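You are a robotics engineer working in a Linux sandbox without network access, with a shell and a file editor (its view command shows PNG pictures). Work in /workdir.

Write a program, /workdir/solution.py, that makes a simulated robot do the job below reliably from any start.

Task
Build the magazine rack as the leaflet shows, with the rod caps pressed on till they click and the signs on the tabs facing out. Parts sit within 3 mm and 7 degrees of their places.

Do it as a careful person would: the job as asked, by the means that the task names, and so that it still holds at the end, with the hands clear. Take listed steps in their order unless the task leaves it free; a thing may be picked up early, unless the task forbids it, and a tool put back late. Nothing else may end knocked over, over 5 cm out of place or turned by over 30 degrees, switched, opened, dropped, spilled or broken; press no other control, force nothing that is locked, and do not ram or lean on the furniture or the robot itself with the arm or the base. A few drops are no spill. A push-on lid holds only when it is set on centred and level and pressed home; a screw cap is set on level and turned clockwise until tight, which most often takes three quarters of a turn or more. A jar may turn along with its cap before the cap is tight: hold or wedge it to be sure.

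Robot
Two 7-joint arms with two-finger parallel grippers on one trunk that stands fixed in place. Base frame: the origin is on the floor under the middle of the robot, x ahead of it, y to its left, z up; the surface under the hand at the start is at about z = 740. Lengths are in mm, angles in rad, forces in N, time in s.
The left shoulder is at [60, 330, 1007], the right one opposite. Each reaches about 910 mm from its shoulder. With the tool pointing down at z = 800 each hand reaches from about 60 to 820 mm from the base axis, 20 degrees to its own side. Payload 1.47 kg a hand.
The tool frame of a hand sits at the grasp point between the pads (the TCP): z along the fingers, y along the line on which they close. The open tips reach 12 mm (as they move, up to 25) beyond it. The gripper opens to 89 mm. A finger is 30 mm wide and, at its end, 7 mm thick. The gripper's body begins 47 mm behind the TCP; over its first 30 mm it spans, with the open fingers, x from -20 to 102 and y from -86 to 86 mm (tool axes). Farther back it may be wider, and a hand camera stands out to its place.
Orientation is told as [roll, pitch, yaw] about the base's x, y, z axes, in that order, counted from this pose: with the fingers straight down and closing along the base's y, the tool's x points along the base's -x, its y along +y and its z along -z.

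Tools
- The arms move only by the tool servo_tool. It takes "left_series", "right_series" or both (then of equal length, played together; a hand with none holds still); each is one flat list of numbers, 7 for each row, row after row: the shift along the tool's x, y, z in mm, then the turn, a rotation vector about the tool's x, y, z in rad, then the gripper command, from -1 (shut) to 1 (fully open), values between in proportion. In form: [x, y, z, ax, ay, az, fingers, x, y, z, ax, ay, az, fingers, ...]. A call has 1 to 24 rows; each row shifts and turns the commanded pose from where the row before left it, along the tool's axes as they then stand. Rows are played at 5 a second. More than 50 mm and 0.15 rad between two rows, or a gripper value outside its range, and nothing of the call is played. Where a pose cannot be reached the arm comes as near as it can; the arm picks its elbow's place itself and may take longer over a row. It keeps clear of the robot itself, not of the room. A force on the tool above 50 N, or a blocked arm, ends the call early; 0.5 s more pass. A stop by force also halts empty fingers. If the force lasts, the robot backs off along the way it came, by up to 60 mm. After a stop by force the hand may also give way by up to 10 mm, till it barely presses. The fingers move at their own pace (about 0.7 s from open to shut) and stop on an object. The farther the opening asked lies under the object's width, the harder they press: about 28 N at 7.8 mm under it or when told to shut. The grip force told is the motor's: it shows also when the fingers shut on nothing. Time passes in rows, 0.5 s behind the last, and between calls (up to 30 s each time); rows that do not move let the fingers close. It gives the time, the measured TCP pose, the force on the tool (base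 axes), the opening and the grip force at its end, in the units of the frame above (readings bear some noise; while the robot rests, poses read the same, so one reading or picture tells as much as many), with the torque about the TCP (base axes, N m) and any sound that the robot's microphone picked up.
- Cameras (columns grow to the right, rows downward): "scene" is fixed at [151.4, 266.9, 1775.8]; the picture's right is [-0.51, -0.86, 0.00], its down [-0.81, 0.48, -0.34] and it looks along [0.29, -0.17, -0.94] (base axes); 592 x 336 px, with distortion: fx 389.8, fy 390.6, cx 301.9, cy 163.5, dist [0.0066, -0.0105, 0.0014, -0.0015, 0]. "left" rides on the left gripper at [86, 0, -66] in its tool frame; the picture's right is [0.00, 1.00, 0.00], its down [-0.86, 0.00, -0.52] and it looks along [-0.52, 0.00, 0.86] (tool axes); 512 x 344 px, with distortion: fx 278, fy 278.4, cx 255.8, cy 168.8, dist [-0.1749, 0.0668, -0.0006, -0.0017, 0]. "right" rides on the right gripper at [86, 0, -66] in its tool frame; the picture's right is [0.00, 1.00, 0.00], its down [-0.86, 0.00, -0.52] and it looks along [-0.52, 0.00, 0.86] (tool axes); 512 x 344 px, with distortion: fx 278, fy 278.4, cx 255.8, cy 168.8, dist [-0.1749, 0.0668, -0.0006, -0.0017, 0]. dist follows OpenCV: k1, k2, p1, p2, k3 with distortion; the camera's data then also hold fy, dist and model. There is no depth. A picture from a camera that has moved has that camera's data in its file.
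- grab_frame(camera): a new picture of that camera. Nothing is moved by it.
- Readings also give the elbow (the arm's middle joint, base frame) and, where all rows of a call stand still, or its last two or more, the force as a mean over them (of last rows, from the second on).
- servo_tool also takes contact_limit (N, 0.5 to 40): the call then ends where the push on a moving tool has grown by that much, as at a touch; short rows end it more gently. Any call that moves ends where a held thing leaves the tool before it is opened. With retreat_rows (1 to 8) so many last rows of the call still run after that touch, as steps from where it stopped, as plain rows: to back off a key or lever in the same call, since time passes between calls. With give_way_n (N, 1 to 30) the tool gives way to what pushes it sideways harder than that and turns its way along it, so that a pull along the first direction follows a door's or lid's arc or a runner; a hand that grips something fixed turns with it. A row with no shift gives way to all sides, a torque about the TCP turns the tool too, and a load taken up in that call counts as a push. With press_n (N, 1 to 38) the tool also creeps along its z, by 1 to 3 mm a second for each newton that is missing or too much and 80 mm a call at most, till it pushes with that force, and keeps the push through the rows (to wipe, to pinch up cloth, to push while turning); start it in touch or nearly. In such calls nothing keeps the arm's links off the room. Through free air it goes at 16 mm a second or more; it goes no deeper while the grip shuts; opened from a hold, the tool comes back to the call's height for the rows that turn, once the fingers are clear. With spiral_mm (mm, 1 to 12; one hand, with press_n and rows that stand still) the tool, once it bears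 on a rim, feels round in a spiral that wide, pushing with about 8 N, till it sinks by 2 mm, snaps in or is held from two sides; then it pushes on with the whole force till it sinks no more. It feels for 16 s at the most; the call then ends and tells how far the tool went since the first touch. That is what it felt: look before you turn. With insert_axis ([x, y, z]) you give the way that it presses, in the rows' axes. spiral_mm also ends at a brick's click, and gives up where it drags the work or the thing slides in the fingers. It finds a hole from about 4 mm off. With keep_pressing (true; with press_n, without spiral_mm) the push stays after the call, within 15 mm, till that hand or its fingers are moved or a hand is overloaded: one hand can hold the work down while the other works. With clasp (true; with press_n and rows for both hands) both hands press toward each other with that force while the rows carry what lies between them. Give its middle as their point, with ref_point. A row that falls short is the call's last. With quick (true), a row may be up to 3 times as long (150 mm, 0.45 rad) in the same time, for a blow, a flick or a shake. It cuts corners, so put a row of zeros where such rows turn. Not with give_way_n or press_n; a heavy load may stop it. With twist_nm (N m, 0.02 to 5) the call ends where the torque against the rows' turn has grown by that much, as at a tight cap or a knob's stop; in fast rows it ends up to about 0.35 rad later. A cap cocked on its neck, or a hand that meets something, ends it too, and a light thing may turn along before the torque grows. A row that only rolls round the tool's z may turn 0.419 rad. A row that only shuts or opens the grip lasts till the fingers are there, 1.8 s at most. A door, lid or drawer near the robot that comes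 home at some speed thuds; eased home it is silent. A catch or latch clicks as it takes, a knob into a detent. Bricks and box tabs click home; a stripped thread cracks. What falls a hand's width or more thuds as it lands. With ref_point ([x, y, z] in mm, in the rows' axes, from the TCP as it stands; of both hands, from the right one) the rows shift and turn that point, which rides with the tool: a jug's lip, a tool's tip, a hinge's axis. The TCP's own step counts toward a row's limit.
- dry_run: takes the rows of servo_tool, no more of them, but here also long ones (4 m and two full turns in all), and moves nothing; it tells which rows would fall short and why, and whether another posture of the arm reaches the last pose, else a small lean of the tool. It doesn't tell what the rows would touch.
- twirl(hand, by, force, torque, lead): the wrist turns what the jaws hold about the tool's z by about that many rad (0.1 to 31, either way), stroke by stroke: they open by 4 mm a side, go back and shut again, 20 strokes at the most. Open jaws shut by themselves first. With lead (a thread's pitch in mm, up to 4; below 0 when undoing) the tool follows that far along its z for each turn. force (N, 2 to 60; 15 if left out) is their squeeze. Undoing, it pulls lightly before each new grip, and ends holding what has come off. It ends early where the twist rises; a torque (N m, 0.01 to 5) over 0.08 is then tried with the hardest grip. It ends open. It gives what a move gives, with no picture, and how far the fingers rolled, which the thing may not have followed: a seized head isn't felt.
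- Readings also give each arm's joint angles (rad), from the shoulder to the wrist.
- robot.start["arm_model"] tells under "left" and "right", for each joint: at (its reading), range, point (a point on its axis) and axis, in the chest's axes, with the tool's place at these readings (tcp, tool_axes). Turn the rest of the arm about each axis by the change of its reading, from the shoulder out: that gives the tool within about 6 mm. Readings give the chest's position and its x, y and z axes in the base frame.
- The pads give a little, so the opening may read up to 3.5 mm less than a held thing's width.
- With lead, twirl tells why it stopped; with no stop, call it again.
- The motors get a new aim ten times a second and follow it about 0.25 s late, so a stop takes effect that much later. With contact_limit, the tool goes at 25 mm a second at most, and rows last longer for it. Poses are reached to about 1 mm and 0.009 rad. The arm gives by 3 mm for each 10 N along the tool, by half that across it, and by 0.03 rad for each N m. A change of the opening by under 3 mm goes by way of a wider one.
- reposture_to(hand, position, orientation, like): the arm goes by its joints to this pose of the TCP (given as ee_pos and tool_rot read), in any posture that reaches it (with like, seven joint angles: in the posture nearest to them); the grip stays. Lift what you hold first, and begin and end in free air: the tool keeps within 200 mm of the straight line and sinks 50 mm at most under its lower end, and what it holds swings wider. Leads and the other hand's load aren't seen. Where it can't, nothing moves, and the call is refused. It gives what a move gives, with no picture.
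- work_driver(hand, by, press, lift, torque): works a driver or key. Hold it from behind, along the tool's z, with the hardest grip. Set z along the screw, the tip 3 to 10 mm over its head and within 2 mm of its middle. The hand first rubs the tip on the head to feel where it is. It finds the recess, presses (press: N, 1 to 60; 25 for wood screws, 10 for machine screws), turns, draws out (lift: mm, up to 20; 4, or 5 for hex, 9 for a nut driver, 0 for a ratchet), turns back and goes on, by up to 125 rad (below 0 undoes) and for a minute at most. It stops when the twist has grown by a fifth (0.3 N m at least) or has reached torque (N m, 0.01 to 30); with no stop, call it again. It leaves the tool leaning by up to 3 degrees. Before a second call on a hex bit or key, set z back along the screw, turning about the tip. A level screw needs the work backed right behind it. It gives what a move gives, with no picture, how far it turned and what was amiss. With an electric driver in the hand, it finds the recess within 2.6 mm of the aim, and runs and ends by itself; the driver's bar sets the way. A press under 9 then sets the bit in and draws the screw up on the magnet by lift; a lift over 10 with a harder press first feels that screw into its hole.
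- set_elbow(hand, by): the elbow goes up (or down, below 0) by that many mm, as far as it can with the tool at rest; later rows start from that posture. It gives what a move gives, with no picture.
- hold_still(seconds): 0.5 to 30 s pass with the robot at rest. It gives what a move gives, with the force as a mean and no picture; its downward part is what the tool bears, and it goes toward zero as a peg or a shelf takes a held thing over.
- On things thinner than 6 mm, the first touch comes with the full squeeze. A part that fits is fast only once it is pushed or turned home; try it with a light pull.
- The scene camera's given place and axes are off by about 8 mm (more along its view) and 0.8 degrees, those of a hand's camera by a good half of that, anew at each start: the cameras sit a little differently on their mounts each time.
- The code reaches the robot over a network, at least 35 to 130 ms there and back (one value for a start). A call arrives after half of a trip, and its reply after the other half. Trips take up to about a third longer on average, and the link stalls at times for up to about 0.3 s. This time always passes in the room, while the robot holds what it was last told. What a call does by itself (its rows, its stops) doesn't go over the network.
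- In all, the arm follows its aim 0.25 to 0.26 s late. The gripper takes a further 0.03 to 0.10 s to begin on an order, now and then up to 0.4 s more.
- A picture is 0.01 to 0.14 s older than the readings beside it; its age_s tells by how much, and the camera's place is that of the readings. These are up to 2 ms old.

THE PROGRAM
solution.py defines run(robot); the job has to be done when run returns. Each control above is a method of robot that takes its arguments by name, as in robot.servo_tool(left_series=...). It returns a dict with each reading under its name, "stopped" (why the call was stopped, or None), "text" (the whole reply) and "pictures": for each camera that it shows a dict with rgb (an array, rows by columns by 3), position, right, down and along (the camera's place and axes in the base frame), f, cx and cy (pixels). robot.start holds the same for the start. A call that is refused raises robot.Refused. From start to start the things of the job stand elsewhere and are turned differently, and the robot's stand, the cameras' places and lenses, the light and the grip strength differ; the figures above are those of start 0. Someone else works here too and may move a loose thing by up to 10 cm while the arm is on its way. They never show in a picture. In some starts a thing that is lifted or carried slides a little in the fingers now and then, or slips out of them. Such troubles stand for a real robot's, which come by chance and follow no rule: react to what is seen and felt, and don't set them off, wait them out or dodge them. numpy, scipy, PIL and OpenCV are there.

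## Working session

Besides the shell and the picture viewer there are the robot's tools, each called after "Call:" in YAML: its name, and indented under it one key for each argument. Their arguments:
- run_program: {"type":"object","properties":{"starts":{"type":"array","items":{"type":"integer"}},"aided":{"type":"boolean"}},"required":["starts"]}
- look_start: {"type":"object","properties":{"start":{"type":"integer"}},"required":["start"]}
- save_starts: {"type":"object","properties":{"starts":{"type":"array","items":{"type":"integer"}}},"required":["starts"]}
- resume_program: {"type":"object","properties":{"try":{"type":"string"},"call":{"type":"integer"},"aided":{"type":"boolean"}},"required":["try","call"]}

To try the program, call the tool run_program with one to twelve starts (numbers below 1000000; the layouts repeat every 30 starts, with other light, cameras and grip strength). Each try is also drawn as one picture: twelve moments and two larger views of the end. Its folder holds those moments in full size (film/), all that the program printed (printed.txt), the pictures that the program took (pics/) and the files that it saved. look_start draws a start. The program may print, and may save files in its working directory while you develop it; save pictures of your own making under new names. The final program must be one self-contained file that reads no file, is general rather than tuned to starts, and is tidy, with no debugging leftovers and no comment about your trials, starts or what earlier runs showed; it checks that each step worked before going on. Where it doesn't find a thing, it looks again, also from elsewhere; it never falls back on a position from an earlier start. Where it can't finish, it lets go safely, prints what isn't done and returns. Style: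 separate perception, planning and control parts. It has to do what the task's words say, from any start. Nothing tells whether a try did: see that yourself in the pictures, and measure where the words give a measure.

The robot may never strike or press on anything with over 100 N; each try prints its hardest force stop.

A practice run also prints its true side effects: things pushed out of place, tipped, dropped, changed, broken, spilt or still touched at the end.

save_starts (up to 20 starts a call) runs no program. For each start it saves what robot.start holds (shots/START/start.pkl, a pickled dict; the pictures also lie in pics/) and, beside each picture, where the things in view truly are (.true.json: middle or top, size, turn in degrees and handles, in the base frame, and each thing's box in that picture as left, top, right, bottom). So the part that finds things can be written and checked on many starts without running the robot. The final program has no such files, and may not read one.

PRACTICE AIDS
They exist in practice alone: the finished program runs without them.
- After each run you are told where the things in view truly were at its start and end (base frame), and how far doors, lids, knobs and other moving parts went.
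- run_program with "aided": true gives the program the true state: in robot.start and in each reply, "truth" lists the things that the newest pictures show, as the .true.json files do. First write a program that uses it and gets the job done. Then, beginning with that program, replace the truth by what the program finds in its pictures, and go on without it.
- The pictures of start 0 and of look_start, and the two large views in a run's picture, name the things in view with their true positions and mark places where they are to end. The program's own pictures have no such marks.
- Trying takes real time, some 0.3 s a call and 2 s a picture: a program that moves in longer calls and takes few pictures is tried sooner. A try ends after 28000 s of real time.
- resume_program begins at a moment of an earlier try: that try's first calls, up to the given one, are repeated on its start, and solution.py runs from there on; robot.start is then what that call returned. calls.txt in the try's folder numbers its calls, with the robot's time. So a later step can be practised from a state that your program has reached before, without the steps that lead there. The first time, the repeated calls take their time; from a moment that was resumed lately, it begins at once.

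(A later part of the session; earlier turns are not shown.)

```bash
cd /workdir; tail -9 runs/063_start1/notes.txt | cut -c1-200; awk '$1>=521' runs/063_start1/trace.txt | cut -c1-150 | tail -22; cp -r src dev/src_v12; python3 dev/final.py
```

```text
[519] level [ 0.82  0.01 -3.8  -0.09 -7.33  0.12] [1.1, -1.3, 2.6] [0.09, -0.04, -0.01]
[520] level [ 0.91  0.06 -3.79 -0.15 -7.32  0.13] [0.2, -3.3, 5.8] [0.06, -0.02, 0.0]
[524] pressed 3 True [-0.52  0.85  0.16] [0.8, 0.6, 0.3]
[527] pressed 2 True [-0.17  0.25  0.27] [-0.8, 0.5, 0.6]
[528] ===== the last check
[532] base [-0.18  0.47  0.29] 0.97
[538]   leans [-0.1, 0.3, 0.5, 0.4, 0.0]
[538]   rod -1 [ 0.7  -1.43 -0.28] 1.0 [-1.06 -1.58  0.23] 1.0
[538]   rod 1 [-0.1   0.69  0.05] 0.96 [-0.82  0.03 -0.4 ] 1.0
521 servo  t786.1 r n4 [273.9, 142.2, 808.5] [  7.5 -12.8  -1.9] F[-0.2, -2.7, 2.8] T[0.06, -0.01, -0.06] g35.5 e1248
522 servo  t787.5 r n4 [274.0, 143.1, 842.3] [  7.4 -12.8  -1.9] F[-0.3, -0.3, -0.6] T[0.02, 0.01, -0.01] g36.0 e1264
523 servo  t789.1 r n5 [267.8, 148.3, 833.8] [  0.1 -13.3  -0.1] F[0.4, -0.1, 0.1] T[0.0, -0.01, 0.01] g0.0 e1246
524 servo {'contact_limit': 5} t792.5 r n16 [268.9, 148.3, 821.5] [  0.1 -13.3  -0.2] F[0.8, 0.6, 0.3] T[0.01, 0.01, 0.0] g0.0 e1243 stopped in row 14
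525 servo  t793.6 r n2 [269.3, 147.6, 844.0] [ -0.2 -12.9  -0.1] F[0.4, -0.2, -0.6] T[0.01, 0.02, -0.01] g0.0 e1252
526 servo  t795.4 r n6 [271.0, 192.0, 832.1] [  0.2 -12.9  -0.3] F[0.3, 0.4, -0.4] T[0.01, 0.02, -0.01] g0.0 e1226
527 servo {'contact_limit': 5} t798.9 r n16 [269.5, 189.7, 821.6] [  0.2 -12.9  -0.3] F[-0.8, 0.5, 0.6] T[-0.04, -0.02, -0.01] g0.0 e1222 stopped in r
528 servo  t800.0 r n2 [268.8, 187.7, 843.5] [  0.2 -13.   -0.3] F[0.3, -0.3, 0.1] T[0.01, 0.0, -0.02] g0.0 e1230
529 servo  t805.4 r n24 [349.3, -165.2, 970.5] [   6.3    3.6 -121.5] F[-0.2, -0.9, -0.2] T[0.0, -0.02, 0.02] g0.0 e1257
530 servo  t810.8 r n22 [450.8, -600.4, 1081.8] [ 0.3  0.1 90.1] F[-0.2, 0.5, -0.6] T[-0.03, -0.02, -0.02] g0.0 e1299
531 servo  t815.6 r n21 [422.3, 93.2, 1031.4] [ 0.1 16.4 89.6] F[0.5, -1.2, 0.0] T[0.01, 0.01, -0.01] g89.0 e1196
532 grab_ {'camera': 'right'}
533 servo  t818.2 r n8 [415.5, -189.1, 1061.5] [-0.1  0.  90.1] F[0.6, 0.5, 0.9] T[-0.01, 0.02, -0.02] g89.0 e1277
534 servo  t820.8 l n9 [401.7, 328.8, 1071.0] [   0.1   26.4 -179.9] F[0.8, -0.5, 0.3] T[0.0, 0.02, -0.04] g88.5 e1238
535 grab_ {'camera': 'left'}
536 servo  t823.9 l n8 [404.4, 94.1, 1067.9] [ -0.2  26.3 179.6] F[-0.2, 0.5, 0.2] T[-0.02, 0.0, 0.0] g88.5 e1262
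537 grab_ {'camera': 'left'}
538 servo  t826.6 l n9 [416.5, 437.2, 1056.7] [  0.1   0.1 179.8] F[-0.1, 0.2, 0.3] T[0.01, -0.01, 0.01] g88.5 e1296
539 servo  t827.6 l n1 [416.5, 437.0, 1056.5] [  0.    0.1 179.8] F[0.2, -0.1, -0.4] T[0.03, 0.01, -0.03] g88.5 e1300
540 servo  t828.5 r n1 [415.6, -188.8, 1061.7] [-0.1  0.  90.1] F[0.2, 0.8, -0.3] T[0.02, 0.02, 0.01] g89.0 e1277
used once: [] | leftovers: [] 2670 lines
```

Call:
run_program:
  starts: [44,45,46,47,48,49,50,51,52,53,54,55]
  aided: false

```text
start 44: the program ran to its end; ended at 742 s after 528 calls; force stops 0; side effects: none; picture: runs/064_start44/film.png
truly, at the start (base frame, mm): end board middle [415.0, 417.0, 829.0], turned -90.0 degrees; divider middle [415.0, 465.0, 811.0], turned -90.0 degrees; divider middle [415.0, 369.0, 811.0], turned -90.0 degrees; divider middle [415.0, 273.0, 811.0], turned -90.0 degrees; end board middle [415.0, 321.0, 829.0], turned -90.0 degrees; tie rod middle [466.0, -155.0, 767.0], turned 0.0 degrees; tie rod middle [536.0, -155.0, 767.0], turned 0.0 degrees; season tab middle [305.0, -181.0, 769.0], turned -90.0 degrees; season tab middle [305.0, -55.0, 769.0], turned -90.0 degrees; season tab middle [305.0, -244.0, 769.0], turned -90.0 degrees; season tab middle [305.0, -118.0, 769.0], turned -90.0 degrees; rod cap middle [390.0, -109.0, 760.0], turned -90.0 degrees; rod cap middle [390.0, -189.0, 760.0], turned -90.0 degrees; rack base middle [415.0, 110.0, 759.0], turned -90.0 degrees; rack project board middle [415.0, 110.0, 754.0], turned -90.0 degrees; rack leaflet middle [778.0, 128.0, 873.0], turned -108.0 degrees
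truly, at the end (base frame, mm): end board middle [427.0, 26.0, 839.0], turned -90.0 degrees; divider middle [427.0, 68.0, 821.0], turned -90.0 degrees; divider middle [427.0, 152.0, 821.0], turned -90.0 degrees; divider middle [427.0, 110.0, 821.0], turned -90.0 degrees; end board middle [427.0, 194.0, 839.0], turned -90.0 degrees; tie rod middle [539.0, 108.0, 843.0], turned 0.0 degrees; tie rod middle [315.0, 107.0, 843.0], turned 0.0 degrees; season tab middle [281.0, 173.0, 779.0], turned -90.0 degrees; season tab middle [281.0, 131.0, 779.0], turned -90.0 degrees; season tab middle [281.0, 89.0, 779.0], turned -90.0 degrees; season tab middle [281.0, 47.0, 779.0], turned -90.0 degrees; rod cap middle [315.0, 210.0, 843.0], turned 180.0 degrees; rod cap middle [538.0, 211.0, 843.0], turned 1.0 degrees; rack base middle [415.0, 110.0, 759.0], turned -90.0 degrees; rack project board middle [415.0, 110.0, 754.0], turned -90.0 degrees
Looking again, since the end board has left the fingers.
The rack is built.

start 45: the program ran to its end; ended at 736 s after 505 calls; force stops 0; side effects: none; picture: runs/064_start45/film.png
truly, at the start (base frame, mm): end board middle [465.0, 367.0, 829.0], turned -90.0 degrees; divider middle [465.0, 415.0, 811.0], turned -90.0 degrees; divider middle [465.0, 319.0, 811.0], turned -90.0 degrees; divider middle [465.0, 223.0, 811.0], turned -90.0 degrees; end board middle [465.0, 271.0, 829.0], turned -90.0 degrees; tie rod middle [516.0, -205.0, 767.0], turned 0.0 degrees; tie rod middle [586.0, -205.0, 767.0], turned 0.0 degrees; season tab middle [355.0, -231.0, 769.0], turned -90.0 degrees; season tab middle [355.0, -105.0, 769.0], turned -90.0 degrees; season tab middle [355.0, -294.0, 769.0],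 turned -90.0 degrees; season tab middle [355.0, -168.0, 769.0], turned -90.0 degrees; rod cap middle [440.0, -159.0, 760.0], turned -90.0 degrees; rod cap middle [440.0, -239.0, 760.0], turned -90.0 degrees; rack base middle [465.0, 60.0, 759.0], turned -90.0 degrees; rack project board middle [465.0, 60.0, 754.0], turned -90.0 degrees
truly, at the end (base frame, mm): end board middle [477.0, -24.0, 839.0], turned -90.0 degrees; divider middle [477.0, 18.0, 821.0], turned -90.0 degrees; divider middle [477.0, 102.0, 821.0], turned -90.0 degrees; divider middle [476.0, 60.0, 821.0], turned -90.0 degrees; end board middle [476.0, 144.0, 839.0], turned -90.0 degrees; tie rod middle [589.0, 58.0, 843.0], turned 0.0 degrees; tie rod middle [364.0, 58.0, 843.0], turned 0.0 degrees; season tab middle [331.0, 123.0, 779.0], turned -90.0 degrees; season tab middle [331.0, 81.0, 779.0], turned -90.0 degrees; season tab middle [331.0, 39.0, 779.0], turned -90.0 degrees; season tab middle [331.0, -3.0, 779.0], turned -90.0 degrees; rack base middle [465.0, 60.0, 759.0], turned -90.0 degrees; rack project board middle [465.0, 60.0, 754.0], turned -90.0 degrees
The rack is built.

start 46: the program ran to its end; ended at 736 s after 503 calls; force stops 0; side effects: none; picture: runs/064_start46/film.png
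truly, at the start (base frame, mm): end board middle [415.0, 417.0, 829.0], turned -90.0 degrees; divider middle [415.0, 465.0, 811.0], turned -90.0 degrees; divider middle [415.0, 369.0, 811.0], turned -90.0 degrees; divider middle [415.0, 273.0, 811.0], turned -90.0 degrees; end board middle [415.0, 321.0, 829.0], turned -90.0 degrees; tie rod middle [465.0, -155.0, 767.0], turned 0.0 degrees; tie rod middle [535.0, -155.0, 767.0], turned 0.0 degrees; season tab middle [305.0, -181.0, 769.0], turned -90.0 degrees; season tab middle [305.0, -55.0, 769.0], turned -90.0 degrees; season tab middle [305.0, -244.0, 769.0], turned -90.0 degrees; season tab middle [305.0, -118.0, 769.0], turned -90.0 degrees; rod cap middle [390.0, -109.0, 760.0], turned -90.0 degrees; rod cap middle [390.0, -189.0, 760.0], turned -90.0 degrees; rack base middle [415.0, 110.0, 759.0], turned -90.0 degrees; rack project board middle [415.0, 110.0, 754.0], turned -90.0 degrees; rack leaflet middle [782.0, 148.0, 873.0], turned -81.0 degrees
truly, at the end (base frame, mm): end board middle [427.0, 26.0, 839.0], turned -90.0 degrees; divider middle [427.0, 68.0, 821.0], turned -90.0 degrees; divider middle [427.0, 152.0, 821.0], turned -90.0 degrees; divider middle [427.0, 110.0, 821.0], turned -90.0 degrees; end board middle [427.0, 194.0, 839.0], turned -90.0 degrees; tie rod middle [539.0, 107.0, 843.0], turned 0.0 degrees; tie rod middle [315.0, 107.0, 843.0], turned 0.0 degrees; season tab middle [281.0, 173.0, 779.0], turned -90.0 degrees; season tab middle [281.0, 131.0, 779.0], turned -90.0 degrees; season tab middle [281.0, 89.0, 779.0], turned -91.0 degrees; season tab middle [281.0, 46.0, 779.0], turned -90.0 degrees; rod cap middle [539.0, 210.0, 843.0], turned 145.0 degrees; rack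 base middle [415.0, 110.0, 759.0], turned -90.0 degrees; rack project board middle [415.0, 110.0, 754.0], turned -90.0 degrees
The rack is built.

start 47: the program ran to its end; ended at 679 s after 468 calls; force stops 0; side effects: none; picture: runs/064_start47/film.png
truly, at the start (base frame, mm): end board middle [415.0, 417.0, 829.0], turned -90.0 degrees; divider middle [415.0, 465.0, 811.0], turned -90.0 degrees; divider middle [415.0, 369.0, 811.0], turned -90.0 degrees; divider middle [415.0, 273.0, 811.0], turned -90.0 degrees; end board middle [415.0, 321.0, 829.0], turned -90.0 degrees; tie rod middle [465.0, -155.0, 767.0], turned 0.0 degrees; tie rod middle [535.0, -155.0, 767.0], turned 0.0 degrees; season tab middle [305.0, -181.0, 769.0], turned -90.0 degrees; season tab middle [305.0, -55.0, 769.0], turned -90.0 degrees; season tab middle [305.0, -244.0, 769.0], turned -90.0 degrees; season tab middle [305.0, -118.0, 769.0], turned -90.0 degrees; rod cap middle [390.0, -109.0, 760.0], turned -90.0 degrees; rod cap middle [390.0, -189.0, 760.0], turned -90.0 degrees; rack base middle [415.0, 110.0, 759.0], turned -90.0 degrees; rack project board middle [415.0, 110.0, 754.0], turned -90.0 degrees; rack leaflet middle [761.0, 85.0, 873.0], turned -103.0 degrees
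truly, at the end (base frame, mm): end board middle [427.0, 26.0, 839.0], turned -90.0 degrees; divider middle [426.0, 68.0, 821.0], turned -90.0 degrees; divider middle [427.0, 152.0, 821.0], turned -90.0 degrees; divider middle [427.0, 110.0, 821.0], turned -90.0 degrees; end board middle [427.0, 194.0, 839.0], turned -90.0 degrees; tie rod middle [538.0, 107.0, 843.0], turned 0.0 degrees; tie rod middle [315.0, 107.0, 843.0], turned 0.0 degrees; season tab middle [281.0, 173.0, 779.0], turned -91.0 degrees; season tab middle [281.0, 131.0, 779.0], turned -90.0 degrees; season tab middle [281.0, 89.0, 779.0], turned -90.0 degrees; season tab middle [281.0, 47.0, 779.0], turned -90.0 degrees; rod cap middle [315.0, 210.0, 843.0], turned 179.0 degrees; rod cap middle [539.0, 210.0, 843.0], turned 180.0 degrees; rack base middle [415.0, 110.0, 759.0], turned -90.0 degrees; rack project board middle [415.0, 110.0, 754.0], turned -90.0 degrees
The rack is built.

start 48: the program ran to its end; ended at 665 s after 448 calls; force stops 0; side effects: none; picture: runs/064_start48/film.png
truly, at the start (base frame, mm): end board middle [415.0, 417.0, 829.0], turned -90.0 degrees; divider middle [415.0, 465.0, 811.0], turned -90.0 degrees; divider middle [415.0, 369.0, 811.0], turned -90.0 degrees; divider middle [415.0, 273.0, 811.0], turned -90.0 degrees; end board middle [415.0, 321.0, 829.0], turned -90.0 degrees; tie rod middle [466.0, -155.0, 767.0], turned 0.0 degrees; tie rod middle [536.0, -155.0, 767.0], turned 0.0 degrees; season tab middle [305.0, -181.0, 769.0], turned -90.0 degrees; season tab middle [305.0, -55.0, 769.0], turned -90.0 degrees; season tab middle [305.0, -244.0, 769.0], turned -90.0 degrees; season tab middle [305.0, -118.0,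 769.0], turned -90.0 degrees; rod cap middle [390.0, -109.0, 760.0], turned -90.0 degrees; rod cap middle [390.0, -189.0, 760.0], turned -90.0 degrees; rack base middle [415.0, 110.0, 759.0], turned -90.0 degrees; rack project board middle [415.0, 110.0, 754.0], turned -90.0 degrees; rack leaflet middle [758.0, 172.0, 873.0], turned -78.0 degrees
truly, at the end (base frame, mm): end board middle [427.0, 194.0, 839.0], turned -90.0 degrees; divider middle [427.0, 68.0, 821.0], turned -90.0 degrees; divider middle [427.0, 152.0, 821.0], turned -90.0 degrees; divider middle [427.0, 110.0, 821.0], turned -90.0 degrees; end board middle [427.0, 26.0, 839.0], turned -90.0 degrees; tie rod middle [539.0, 107.0, 843.0], turned 0.0 degrees; tie rod middle [315.0, 107.0, 843.0], turned 0.0 degrees; season tab middle [281.0, 173.0, 779.0], turned -90.0 degrees; season tab middle [281.0, 131.0, 779.0], turned -90.0 degrees; season tab middle [281.0, 89.0, 779.0], turned -90.0 degrees; season tab middle [281.0, 47.0, 779.0], turned -90.0 degrees; rack base middle [415.0, 110.0, 759.0], turned -90.0 degrees; rack project board middle [415.0, 110.0, 754.0], turned -90.0 degrees
The rack is built.

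start 49: the program ran to its end; ended at 791 s after 529 calls; force stops 0; side effects: none; picture: runs/064_start49/film.png
truly, at the start (base frame, mm): end board middle [415.0, 467.0, 829.0], turned -90.0 degrees; divider middle [415.0, 515.0, 811.0], turned -90.0 degrees; divider middle [415.0, 419.0, 811.0], turned -90.0 degrees; divider middle [415.0, 323.0, 811.0], turned -90.0 degrees; end board middle [415.0, 371.0, 829.0], turned -90.0 degrees; tie rod middle [466.0, -105.0, 767.0], turned 0.0 degrees; tie rod middle [536.0, -105.0, 767.0], turned 0.0 degrees; season tab middle [305.0, -131.0, 769.0], turned -90.0 degrees; season tab middle [305.0, -5.0, 769.0], turned -90.0 degrees; season tab middle [305.0, -194.0, 769.0], turned -90.0 degrees; season tab middle [305.0, -68.0, 769.0], turned -90.0 degrees; rod cap middle [390.0, -59.0, 760.0], turned -90.0 degrees; rod cap middle [390.0, -139.0, 760.0], turned -90.0 degrees; rack base middle [415.0, 160.0, 759.0], turned -90.0 degrees; rack project board middle [415.0, 160.0, 754.0], turned -90.0 degrees; rack leaflet middle [771.0, 215.0, 873.0], turned -87.0 degrees
truly, at the end (base frame, mm): end board middle [426.0, 76.0, 839.0], turned -90.0 degrees; divider middle [427.0, 118.0, 821.0], turned -90.0 degrees; divider middle [426.0, 160.0, 821.0], turned -90.0 degrees; divider middle [426.0, 202.0, 821.0], turned -90.0 degrees; end board middle [426.0, 244.0, 839.0], turned -90.0 degrees; tie rod middle [538.0, 158.0, 843.0], turned 0.0 degrees; tie rod middle [314.0, 157.0, 843.0], turned 0.0 degrees; season tab middle [281.0, 223.0, 779.0], turned -90.0 degrees; season tab middle [281.0, 181.0, 779.0], turned -91.0 degrees; season tab middle [281.0, 139.0, 779.0], turned -90.0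 degrees; season tab middle [281.0, 97.0, 779.0], turned -90.0 degrees; rod cap middle [314.0, 260.0, 843.0], turned 1.0 degrees; rod cap middle [538.0, 261.0, 843.0], turned 0.0 degrees; rack base middle [415.0, 160.0, 759.0], turned -90.0 degrees; rack project board middle [415.0, 160.0, 754.0], turned -90.0 degrees
Looking again, since the divider has left the fingers.
The rack is built.

start 50: the program ran to its end; ended at 913 s after 563 calls; force stops 0; side effects: none; picture: runs/064_start50/film.png
truly, at the start (base frame, mm): end board middle [515.0, 467.0, 829.0], turned -90.0 degrees; divider middle [515.0, 515.0, 811.0], turned -90.0 degrees; divider middle [515.0, 419.0, 811.0], turned -90.0 degrees; divider middle [515.0, 323.0, 811.0], turned -90.0 degrees; end board middle [515.0, 371.0, 829.0], turned -90.0 degrees; tie rod middle [565.0, -105.0, 767.0], turned 0.0 degrees; tie rod middle [635.0, -105.0, 767.0], turned 0.0 degrees; season tab middle [405.0, -131.0, 769.0], turned -90.0 degrees; season tab middle [405.0, -5.0, 769.0], turned -90.0 degrees; season tab middle [405.0, -194.0, 769.0], turned -90.0 degrees; season tab middle [405.0, -68.0, 769.0], turned -90.0 degrees; rod cap middle [490.0, -59.0, 760.0], turned -90.0 degrees; rod cap middle [490.0, -139.0, 760.0], turned -90.0 degrees; rack base middle [515.0, 160.0, 759.0], turned -90.0 degrees; rack project board middle [515.0, 160.0, 754.0], turned -90.0 degrees
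truly, at the end (base frame, mm): end board middle [526.0, 244.0, 839.0], turned -90.0 degrees; divider middle [526.0, 118.0, 821.0], turned -90.0 degrees; divider middle [526.0, 202.0, 821.0], turned -90.0 degrees; divider middle [526.0, 160.0, 821.0], turned -90.0 degrees; end board middle [526.0, 76.0, 839.0], turned -90.0 degrees; tie rod middle [639.0, 158.0, 843.0], turned 0.0 degrees; tie rod middle [414.0, 157.0, 843.0], turned 0.0 degrees; season tab middle [381.0, 223.0, 779.0], turned -90.0 degrees; season tab middle [381.0, 181.0, 779.0], turned -90.0 degrees; season tab middle [381.0, 139.0, 779.0], turned -90.0 degrees; season tab middle [381.0, 97.0, 779.0], turned -90.0 degrees; rod cap middle [414.0, 260.0, 843.0], turned 9.0 degrees; rack base middle [515.0, 160.0, 759.0], turned -90.0 degrees; rack project board middle [515.0, 160.0, 754.0], turned -90.0 degrees; rack leaflet middle [870.0, 263.0, 873.0], turned -78.0 degrees
Looking again, since the divider has left the fingers.
The rack is built.

start 51: the program ran to its end; ended at 889 s after 542 calls; force stops 0; side effects: none; picture: runs/064_start51/film.png
truly, at the start (base frame, mm): end board middle [415.0, 417.0, 829.0], turned -90.0 degrees; divider middle [415.0, 465.0, 811.0], turned -90.0 degrees; divider middle [415.0, 369.0, 811.0], turned -90.0 degrees; divider middle [415.0, 273.0, 811.0], turned -90.0 degrees; end board middle [415.0, 321.0, 829.0], turned -90.0 degrees; tie rod middle [466.0, -155.0, 767.0], turned 0.0 degrees; tie rod middle [536.0, -155.0, 767.0], turned 0.0 degrees; season tab middle [305.0, -181.0, 769.0], turned -90.0 degrees; season tab middle [305.0, -55.0, 769.0], turned -90.0 degrees; season tab middle [305.0, -244.0, 769.0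], turned -90.0 degrees; season tab middle [305.0, -118.0, 769.0], turned -90.0 degrees; rod cap middle [390.0, -109.0, 760.0], turned -90.0 degrees; rod cap middle [390.0, -189.0, 760.0], turned -90.0 degrees; rack base middle [415.0, 110.0, 759.0], turned -90.0 degrees; rack project board middle [415.0, 110.0, 754.0], turned -90.0 degrees; rack leaflet middle [777.0, 82.0, 873.0], turned -72.0 degrees
truly, at the end (base frame, mm): end board middle [426.0, 194.0, 839.0], turned -90.0 degrees; divider middle [426.0, 68.0, 821.0], turned -90.0 degrees; divider middle [426.0, 110.0, 821.0], turned -90.0 degrees; divider middle [426.0, 152.0, 821.0], turned -90.0 degrees; end board middle [427.0, 26.0, 839.0], turned -90.0 degrees; tie rod middle [315.0, 108.0, 843.0], turned 0.0 degrees; tie rod middle [538.0, 107.0, 843.0], turned 0.0 degrees; season tab middle [281.0, 173.0, 779.0], turned -90.0 degrees; season tab middle [281.0, 131.0, 779.0], turned -90.0 degrees; season tab middle [281.0, 89.0, 779.0], turned -89.0 degrees; season tab middle [281.0, 47.0, 779.0], turned -90.0 degrees; rod cap middle [538.0, 210.0, 843.0], turned 0.0 degrees; rod cap middle [314.0, 211.0, 843.0], turned 1.0 degrees; rack base middle [415.0, 110.0, 759.0], turned -90.0 degrees; rack project board middle [415.0, 110.0, 754.0], turned -90.0 degrees
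Looking again, since the end board has left the fingers.
The rack is built.

start 52: the program ran to its end; ended at 451 s after 268 calls; force stops 0; side effects: none; picture: runs/064_start52/film.png
truly, at the start (base frame, mm): end board middle [415.0, 417.0, 829.0], turned -90.0 degrees; divider middle [415.0, 465.0, 811.0], turned -90.0 degrees; divider middle [415.0, 369.0, 811.0], turned -90.0 degrees; divider middle [415.0, 273.0, 811.0], turned -90.0 degrees; end board middle [415.0, 321.0, 829.0], turned -90.0 degrees; tie rod middle [465.0, -155.0, 767.0], turned 0.0 degrees; tie rod middle [535.0, -155.0, 767.0], turned 0.0 degrees; season tab middle [305.0, -181.0, 769.0], turned -90.0 degrees; season tab middle [305.0, -55.0, 769.0], turned -90.0 degrees; season tab middle [305.0, -244.0, 769.0], turned -90.0 degrees; season tab middle [305.0, -118.0, 769.0], turned -90.0 degrees; rod cap middle [390.0, -109.0, 760.0], turned -90.0 degrees; rod cap middle [390.0, -189.0, 760.0], turned -90.0 degrees; rack base middle [415.0, 110.0, 759.0], turned -90.0 degrees; rack project board middle [415.0, 110.0, 754.0], turned -90.0 degrees; rack leaflet middle [737.0, 204.0, 873.0], turned -87.0 degrees
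truly, at the end (base frame, mm): end board middle [415.0, 417.0, 829.0], turned -90.0 degrees; divider middle [350.0, 195.0, 844.0], turned -90.0 degrees; divider middle [427.0, 110.0, 821.0], turned -90.0 degrees; divider middle [427.0, 148.0, 822.0], turned -90.0 degrees; end board middle [415.0, 321.0, 829.0], turned -90.0 degrees; tie rod middle [465.0, -155.0, 767.0], turned 0.0 degrees; tie rod middle [535.0, -155.0, 767.0], turned 0.0 degrees; season tab middle [305.0, -181.0, 769.0], turned -90.0 degrees; season tab middle [305.0, -55.0, 769.0], turned -90.0 degrees; season tab middle [305.0, -244.0, 769.0], turned -90.0 degrees; season tab middle [305.0, -118.0, 769.0], turned -90.0 degrees; rod cap middle [390.0, -109.0, 760.0], turned -90.0 degrees; rod cap middle [390.0, -189.0, 760.0], turned -90.0 degrees
Looking again, since the divider has left the fingers.
Looking again, since the divider has left the fingers.
Stopped at: divider 3, since the divider is nowhere to be seen.
Not done: divider 3, end board 1, end board 2, near rod, far rod, near cap, far cap, setting the boards straight, green tab, pink tab, yellow tab, blue tab, the last check

start 53: the program ran to its end; ended at 869 s after 592 calls; force stops 0; side effects: none; picture: runs/064_start53/film.png
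truly, at the start (base frame, mm): end board middle [465.0, 317.0, 829.0], turned -90.0 degrees; divider middle [465.0, 365.0, 811.0], turned -90.0 degrees; divider middle [465.0, 269.0, 811.0], turned -90.0 degrees; divider middle [465.0, 173.0, 811.0], turned -90.0 degrees; end board middle [465.0, 221.0, 829.0], turned -90.0 degrees; tie rod middle [516.0, -255.0, 767.0], turned 0.0 degrees; tie rod middle [586.0, -255.0, 767.0], turned 0.0 degrees; season tab middle [355.0, -281.0, 769.0], turned -90.0 degrees; season tab middle [355.0, -155.0, 769.0], turned -90.0 degrees; season tab middle [355.0, -344.0, 769.0], turned -90.0 degrees; season tab middle [355.0, -218.0, 769.0], turned -90.0 degrees; rod cap middle [440.0, -209.0, 760.0], turned -90.0 degrees; rod cap middle [440.0, -289.0, 760.0], turned -90.0 degrees; rack base middle [465.0, 10.0, 759.0], turned -90.0 degrees; rack project board middle [465.0, 10.0, 754.0], turned -90.0 degrees; rack leaflet middle [787.0, 20.0, 873.0], turned -99.0 degrees
truly, at the end (base frame, mm): end board middle [477.0, -74.0, 839.0], turned -90.0 degrees; divider middle [477.0, -32.0, 821.0], turned -90.0 degrees; divider middle [476.0, 52.0, 821.0], turned -90.0 degrees; divider middle [476.0, 10.0, 821.0], turned -90.0 degrees; end board middle [476.0, 94.0, 839.0], turned -90.0 degrees; tie rod middle [364.0, 8.0, 843.0], turned 0.0 degrees; tie rod middle [588.0, 7.0, 843.0], turned 0.0 degrees; season tab middle [330.0, 73.0, 779.0], turned -90.0 degrees; season tab middle [331.0, 31.0, 779.0], turned -90.0 degrees; season tab middle [331.0, -11.0, 779.0], turned -90.0 degrees; season tab middle [331.0, -53.0, 779.0], turned -90.0 degrees; rack base middle [465.0, 10.0, 759.0], turned -90.0 degrees; rack project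 board middle [465.0, 10.0, 754.0], turned -90.0 degrees
Looking again, since the divider has left the fingers.
Looking again, since the divider has left the fingers.
The rack is built.

start 54: the program ran to its end; ended at 1568 s after 896 calls; force stops 0; side effects: none; picture: runs/064_start54/film.png
truly, at the start (base frame, mm): end board middle [415.0, 417.0, 829.0], turned -90.0 degrees; divider middle [415.0, 465.0, 811.0], turned -90.0 degrees; divider middle [415.0, 369.0, 811.0], turned -90.0 degrees; divider middle [415.0, 273.0, 811.0], turned -90.0 degrees; end board middle [415.0, 321.0, 829.0], turned -90.0 degrees; tie rod middle [466.0, -155.0, 767.0], turned 0.0 degrees; tie rod middle [536.0, -155.0, 767.0], turned 0.0 degrees; season tab middle [305.0, -181.0, 769.0], turned -90.0 degrees; season tab middle [305.0, -55.0, 769.0], turned -90.0 degrees; season tab middle [305.0, -244.0, 769.0], turned -90.0 degrees; season tab middle [305.0, -118.0, 769.0], turned -90.0 degrees; rod cap middle [390.0, -109.0, 760.0], turned -90.0 degrees; rod cap middle [390.0, -189.0, 760.0], turned -90.0 degrees; rack base middle [415.0, 110.0, 759.0], turned -90.0 degrees; rack project board middle [415.0, 110.0, 754.0], turned -90.0 degrees; rack leaflet middle [737.0, 172.0, 873.0], turned -88.0 degrees
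truly, at the end (base frame, mm): end board middle [431.0, 28.0, 839.0], turned -91.0 degrees; divider middle [431.0, 70.0, 821.0], turned -91.0 degrees; divider middle [432.0, 112.0, 821.0], turned -91.0 degrees; divider middle [432.0, 154.0, 821.0], turned -91.0 degrees; end board middle [432.0, 196.0, 839.0], turned -91.0 degrees; tie rod middle [544.0, 108.0, 843.0], turned -1.0 degrees; tie rod middle [320.0, 111.0, 843.0], turned 0.0 degrees; season tab middle [287.0, 176.0, 779.0], turned -91.0 degrees; season tab middle [286.0, 134.0, 779.0], turned -91.0 degrees; season tab middle [286.0, 93.0, 779.0], turned -91.0 degrees; season tab middle [285.0, 51.0, 779.0], turned -91.0 degrees; rack base middle [420.0, 112.0, 759.0], turned -91.0 degrees; rack project board middle [420.0, 112.0, 754.0], turned -91.0 degrees
Looking again, since the end board has left the fingers.
Looking again, since the end board has left the fingers.
The rack is built.

start 55: the program ran to its end; ended at 676 s after 440 calls; force stops 0; side effects: none; picture: runs/064_start55/film.png
truly, at the start (base frame, mm): end board middle [415.0, 417.0, 829.0], turned -90.0 degrees; divider middle [415.0, 465.0, 811.0], turned -90.0 degrees; divider middle [415.0, 369.0, 811.0], turned -90.0 degrees; divider middle [415.0, 273.0, 811.0], turned -90.0 degrees; end board middle [415.0, 321.0, 829.0], turned -90.0 degrees; tie rod middle [465.0, -155.0, 767.0], turned 0.0 degrees; tie rod middle [535.0, -155.0, 767.0], turned 0.0 degrees; season tab middle [305.0, -181.0, 769.0], turned -90.0 degrees; season tab middle [305.0, -55.0, 769.0], turned -90.0 degrees; season tab middle [305.0, -244.0, 769.0], turned -90.0 degrees; season tab middle [305.0, -118.0, 769.0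], turned -90.0 degrees; rod cap middle [390.0, -109.0, 760.0], turned -90.0 degrees; rod cap middle [390.0, -189.0, 760.0], turned -90.0 degrees; rack base middle [415.0, 110.0, 759.0], turned -90.0 degrees; rack project board middle [415.0, 110.0, 754.0], turned -90.0 degrees; rack leaflet middle [760.0, 109.0, 873.0], turned -90.0 degrees
truly, at the end (base frame, mm): end board middle [427.0, 26.0, 839.0], turned -90.0 degrees; divider middle [427.0, 68.0, 821.0], turned -90.0 degrees; divider middle [427.0, 152.0, 821.0], turned -90.0 degrees; divider middle [427.0, 110.0, 821.0], turned -90.0 degrees; end board middle [427.0, 194.0, 839.0], turned -90.0 degrees; tie rod middle [539.0, 107.0, 843.0], turned 0.0 degrees; tie rod middle [315.0, 106.0, 843.0], turned 0.0 degrees; season tab middle [281.0, 173.0, 779.0], turned -90.0 degrees; season tab middle [280.0, 131.0, 779.0], turned -90.0 degrees; season tab middle [281.0, 89.0, 779.0], turned -90.0 degrees; season tab middle [280.0, 47.0, 779.0], turned -90.0 degrees; rod cap middle [315.0, 209.0, 843.0], turned 179.0 degrees; rod cap middle [539.0, 210.0, 843.0], turned 163.0 degrees; rack base middle [415.0, 110.0, 759.0], turned -90.0 degrees; rack project board middle [415.0, 110.0, 754.0], turned -90.0 degrees
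The rack is built.
```

View /workdir/runs/064_start52/film.png

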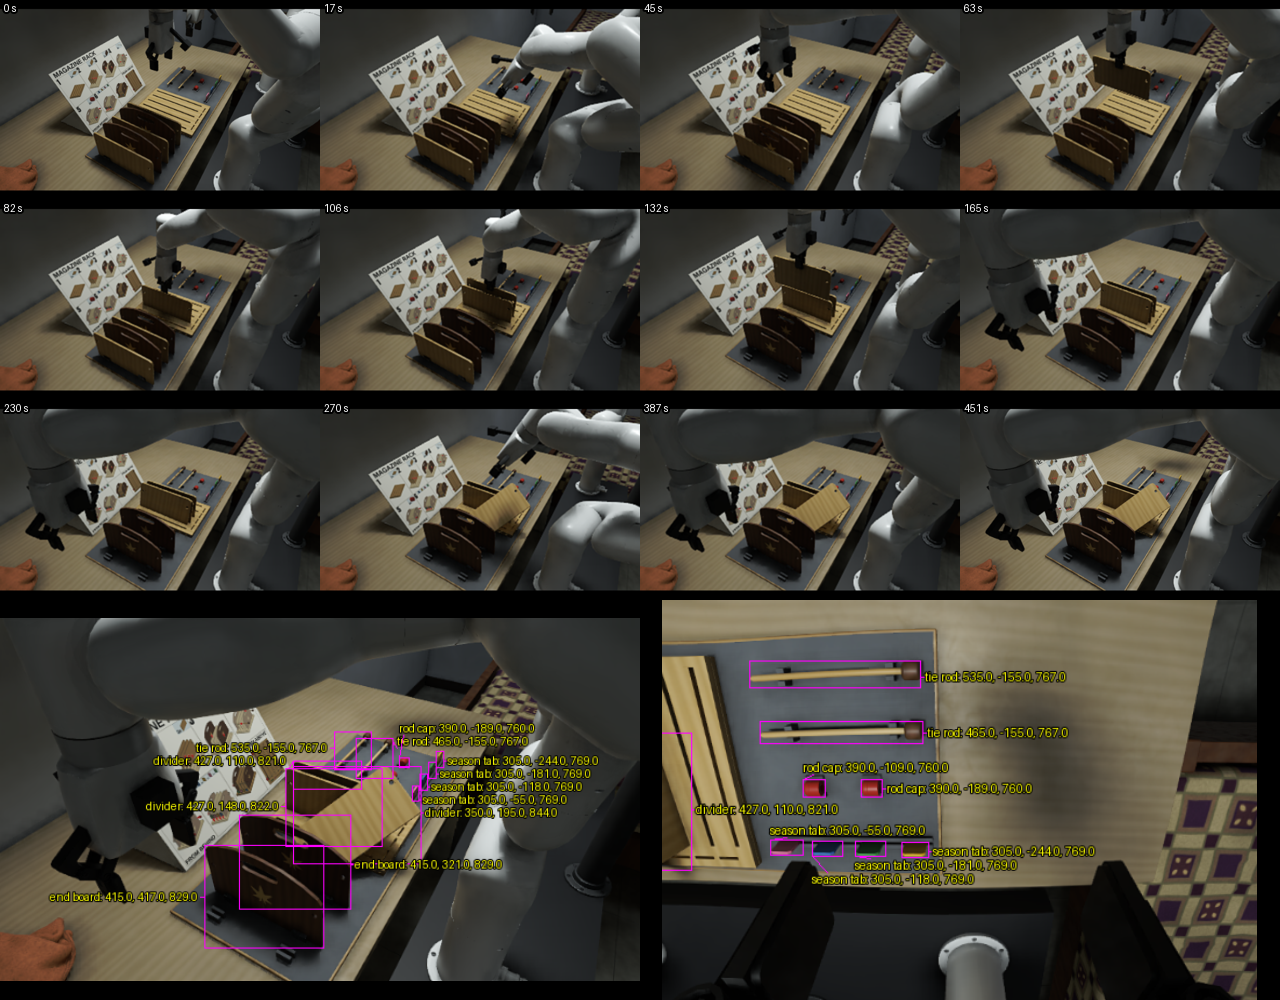

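```bash
cd /workdir; cp solution.py dev/solution_064.py; ls runs/064_start52 runs/064_start52/film; ls runs/064_start52/pics | wc -l; ls runs/064_start52/pics | head -8;  sed -n 1,5p runs/064_start52/calls.txt | cut -c1-300; cat runs/064_start52/pics/$(ls runs/064_start52/pics | grep json | tail -1)
```

```text
runs/064_start52:
calls.txt
film
film.png
pics
printed.txt
solution.py

runs/064_start52/film:
00_0s.png
01_17s.png
02_45s.png
03_63s.png
04_82s.png
05_106s.png
06_132s.png
07_165s.png
08_230s.png
09_270s.png
10_387s.png
11_451s.png
132
000_left.json
000_left.png
000_right.json
000_right.png
000_scene.json
000_scene.png
008_left.json
008_left.png
1 0.8 s servo_tool
2 1.5 s servo_tool
3 6.2 s reposture_to
4 10.6 s reposture_to
5 11.4 s servo_tool
{"position": [529.9, -307.5, 1164.5], "right": [-0.0032, -1.0, -0.0008], "down": [-0.9409, 0.0028, 0.3388], "along": [-0.3388, 0.0018, -0.9409], "f": 278.0, "cx": 255.8, "cy": 168.8, "fy": 278.4, "dist": [-0.1749, 0.0668, -0.0006, -0.0017, 0], "model": "radial", "age_s": 0.124}
```

```bash
cd /workdir && ls runs/064_start52/pics | grep png | tr '\n' ' '; sed -n '120,200p' runs/064_start52/calls.txt | awk '{printf "%s:%s:%s ", $1,$2,substr($4,1,5)}'; python3 - <<'E'
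import cv2,glob,numpy as np,json
fs=sorted(glob.glob('/workdir/runs/064_start52/pics/*.png'))
fs=[f for f in fs if 'scene' not in f][-36:-24]
ims=[]
for f in fs:
    im=cv2.imread(f); im=(255*(im/255)**.65).astype(np.uint8); cv2.putText(im,f.split('/')[-1],(4,14),0,.5,(0,255,255)); ims.append(im)
cv2.imwrite('/tmp/a.png',np.vstack([np.hstack(ims[k:k+4]) for k in range(0,12,4)]))
E
```

```text
000_left.png 000_right.png 000_scene.png 008_left.png 010_left.png 013_left.png 015_left.png 018_left.png 020_left.png 024_right.png 027_right.png 029_right.png 031_right.png 035_left.png 037_left.png 039_left.png 042_left.png 052_right.png 070_left.png 080_right.png 101_left.png 110_right.png 122_left.png 125_left.png 128_left.png 133_left.png 136_left.png 139_left.png 142_left.png 148_right.png 151_right.png 155_right.png 158_right.png 187_left.png 190_left.png 193_left.png 197_left.png 201_left.png 204_left.png 207_left.png 212_right.png 216_right.png 219_right.png 222_right.png 228_left.png 231_left.png 234_left.png 237_left.png 240_left.png 243_left.png 246_left.png 252_right.png 255_right.png 258_right.png 261_right.png 267_left.png 270_left.png 273_left.png 277_left.png 280_left.png 283_left.png 286_left.png 292_right.png 295_right.png 298_right.png 301_right.png 120:165.2:servo 121:169.8:servo 122:169.9:dry_r 123:171.8:servo 124:171.9:grab_ 125:172.0:dry_r 126:173.8:servo 127:173.8:grab_ 128:173.9:dry_r 129:175.7:servo 130:175.8:grab_ 131:175.8:dry_r 132:177.6:servo 133:177.7:grab_ 134:211.4:servo 135:229.9:dry_r 136:233.9:servo 137:235.4:servo 138:236.2:servo 139:237.1:servo 140:237.9:servo 141:238.9:servo 142:239.7:servo 143:242.8:servo 144:244.2:servo 145:245.6:servo 146:246.6:servo 147:248.4:servo 148:249.0:dry_r 149:249.0:dry_r 150:251.8:servo 151:253.3:servo 152:254.3:servo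 153:255.1:servo 154:255.9:servo 155:259.7:servo 156:259.7:dry_r 157:260.9:servo 158:261.0:grab_ 159:261.1:dry_r 160:262.8:servo 161:262.9:grab_ 162:263.0:dry_r 163:264.8:servo 164:264.9:grab_ 165:265.8:set_e 166:265.9:dry_r 167:267.7:servo 168:267.7:grab_ 169:267.8:dry_r 170:269.6:servo 171:269.7:grab_ 172:269.8:dry_r 173:271.5:servo 174:271.7:grab_ 175:271.8:dry_r 176:273.6:servo 177:273.7:grab_ 178:277.6:servo 179:281.5:servo 180:281.6:dry_r 181:282.7:servo 182:282.8:grab_ 183:282.9:dry_r 184:284.7:servo 185:284.7:grab_ 186:284.8:dry_r 187:286.6:servo 188:286.6:grab_ 189:286.7:dry_r 190:288.6:servo 191:288.7:grab_ 192:322.5:servo 193:324.7:servo 194:324.8:dry_r 195:325.9:servo 196:326.0:grab_ 197:326.1:dry_r 198:328.0:servo 199:328.1:grab_ 200:328.1:dry_r 
```

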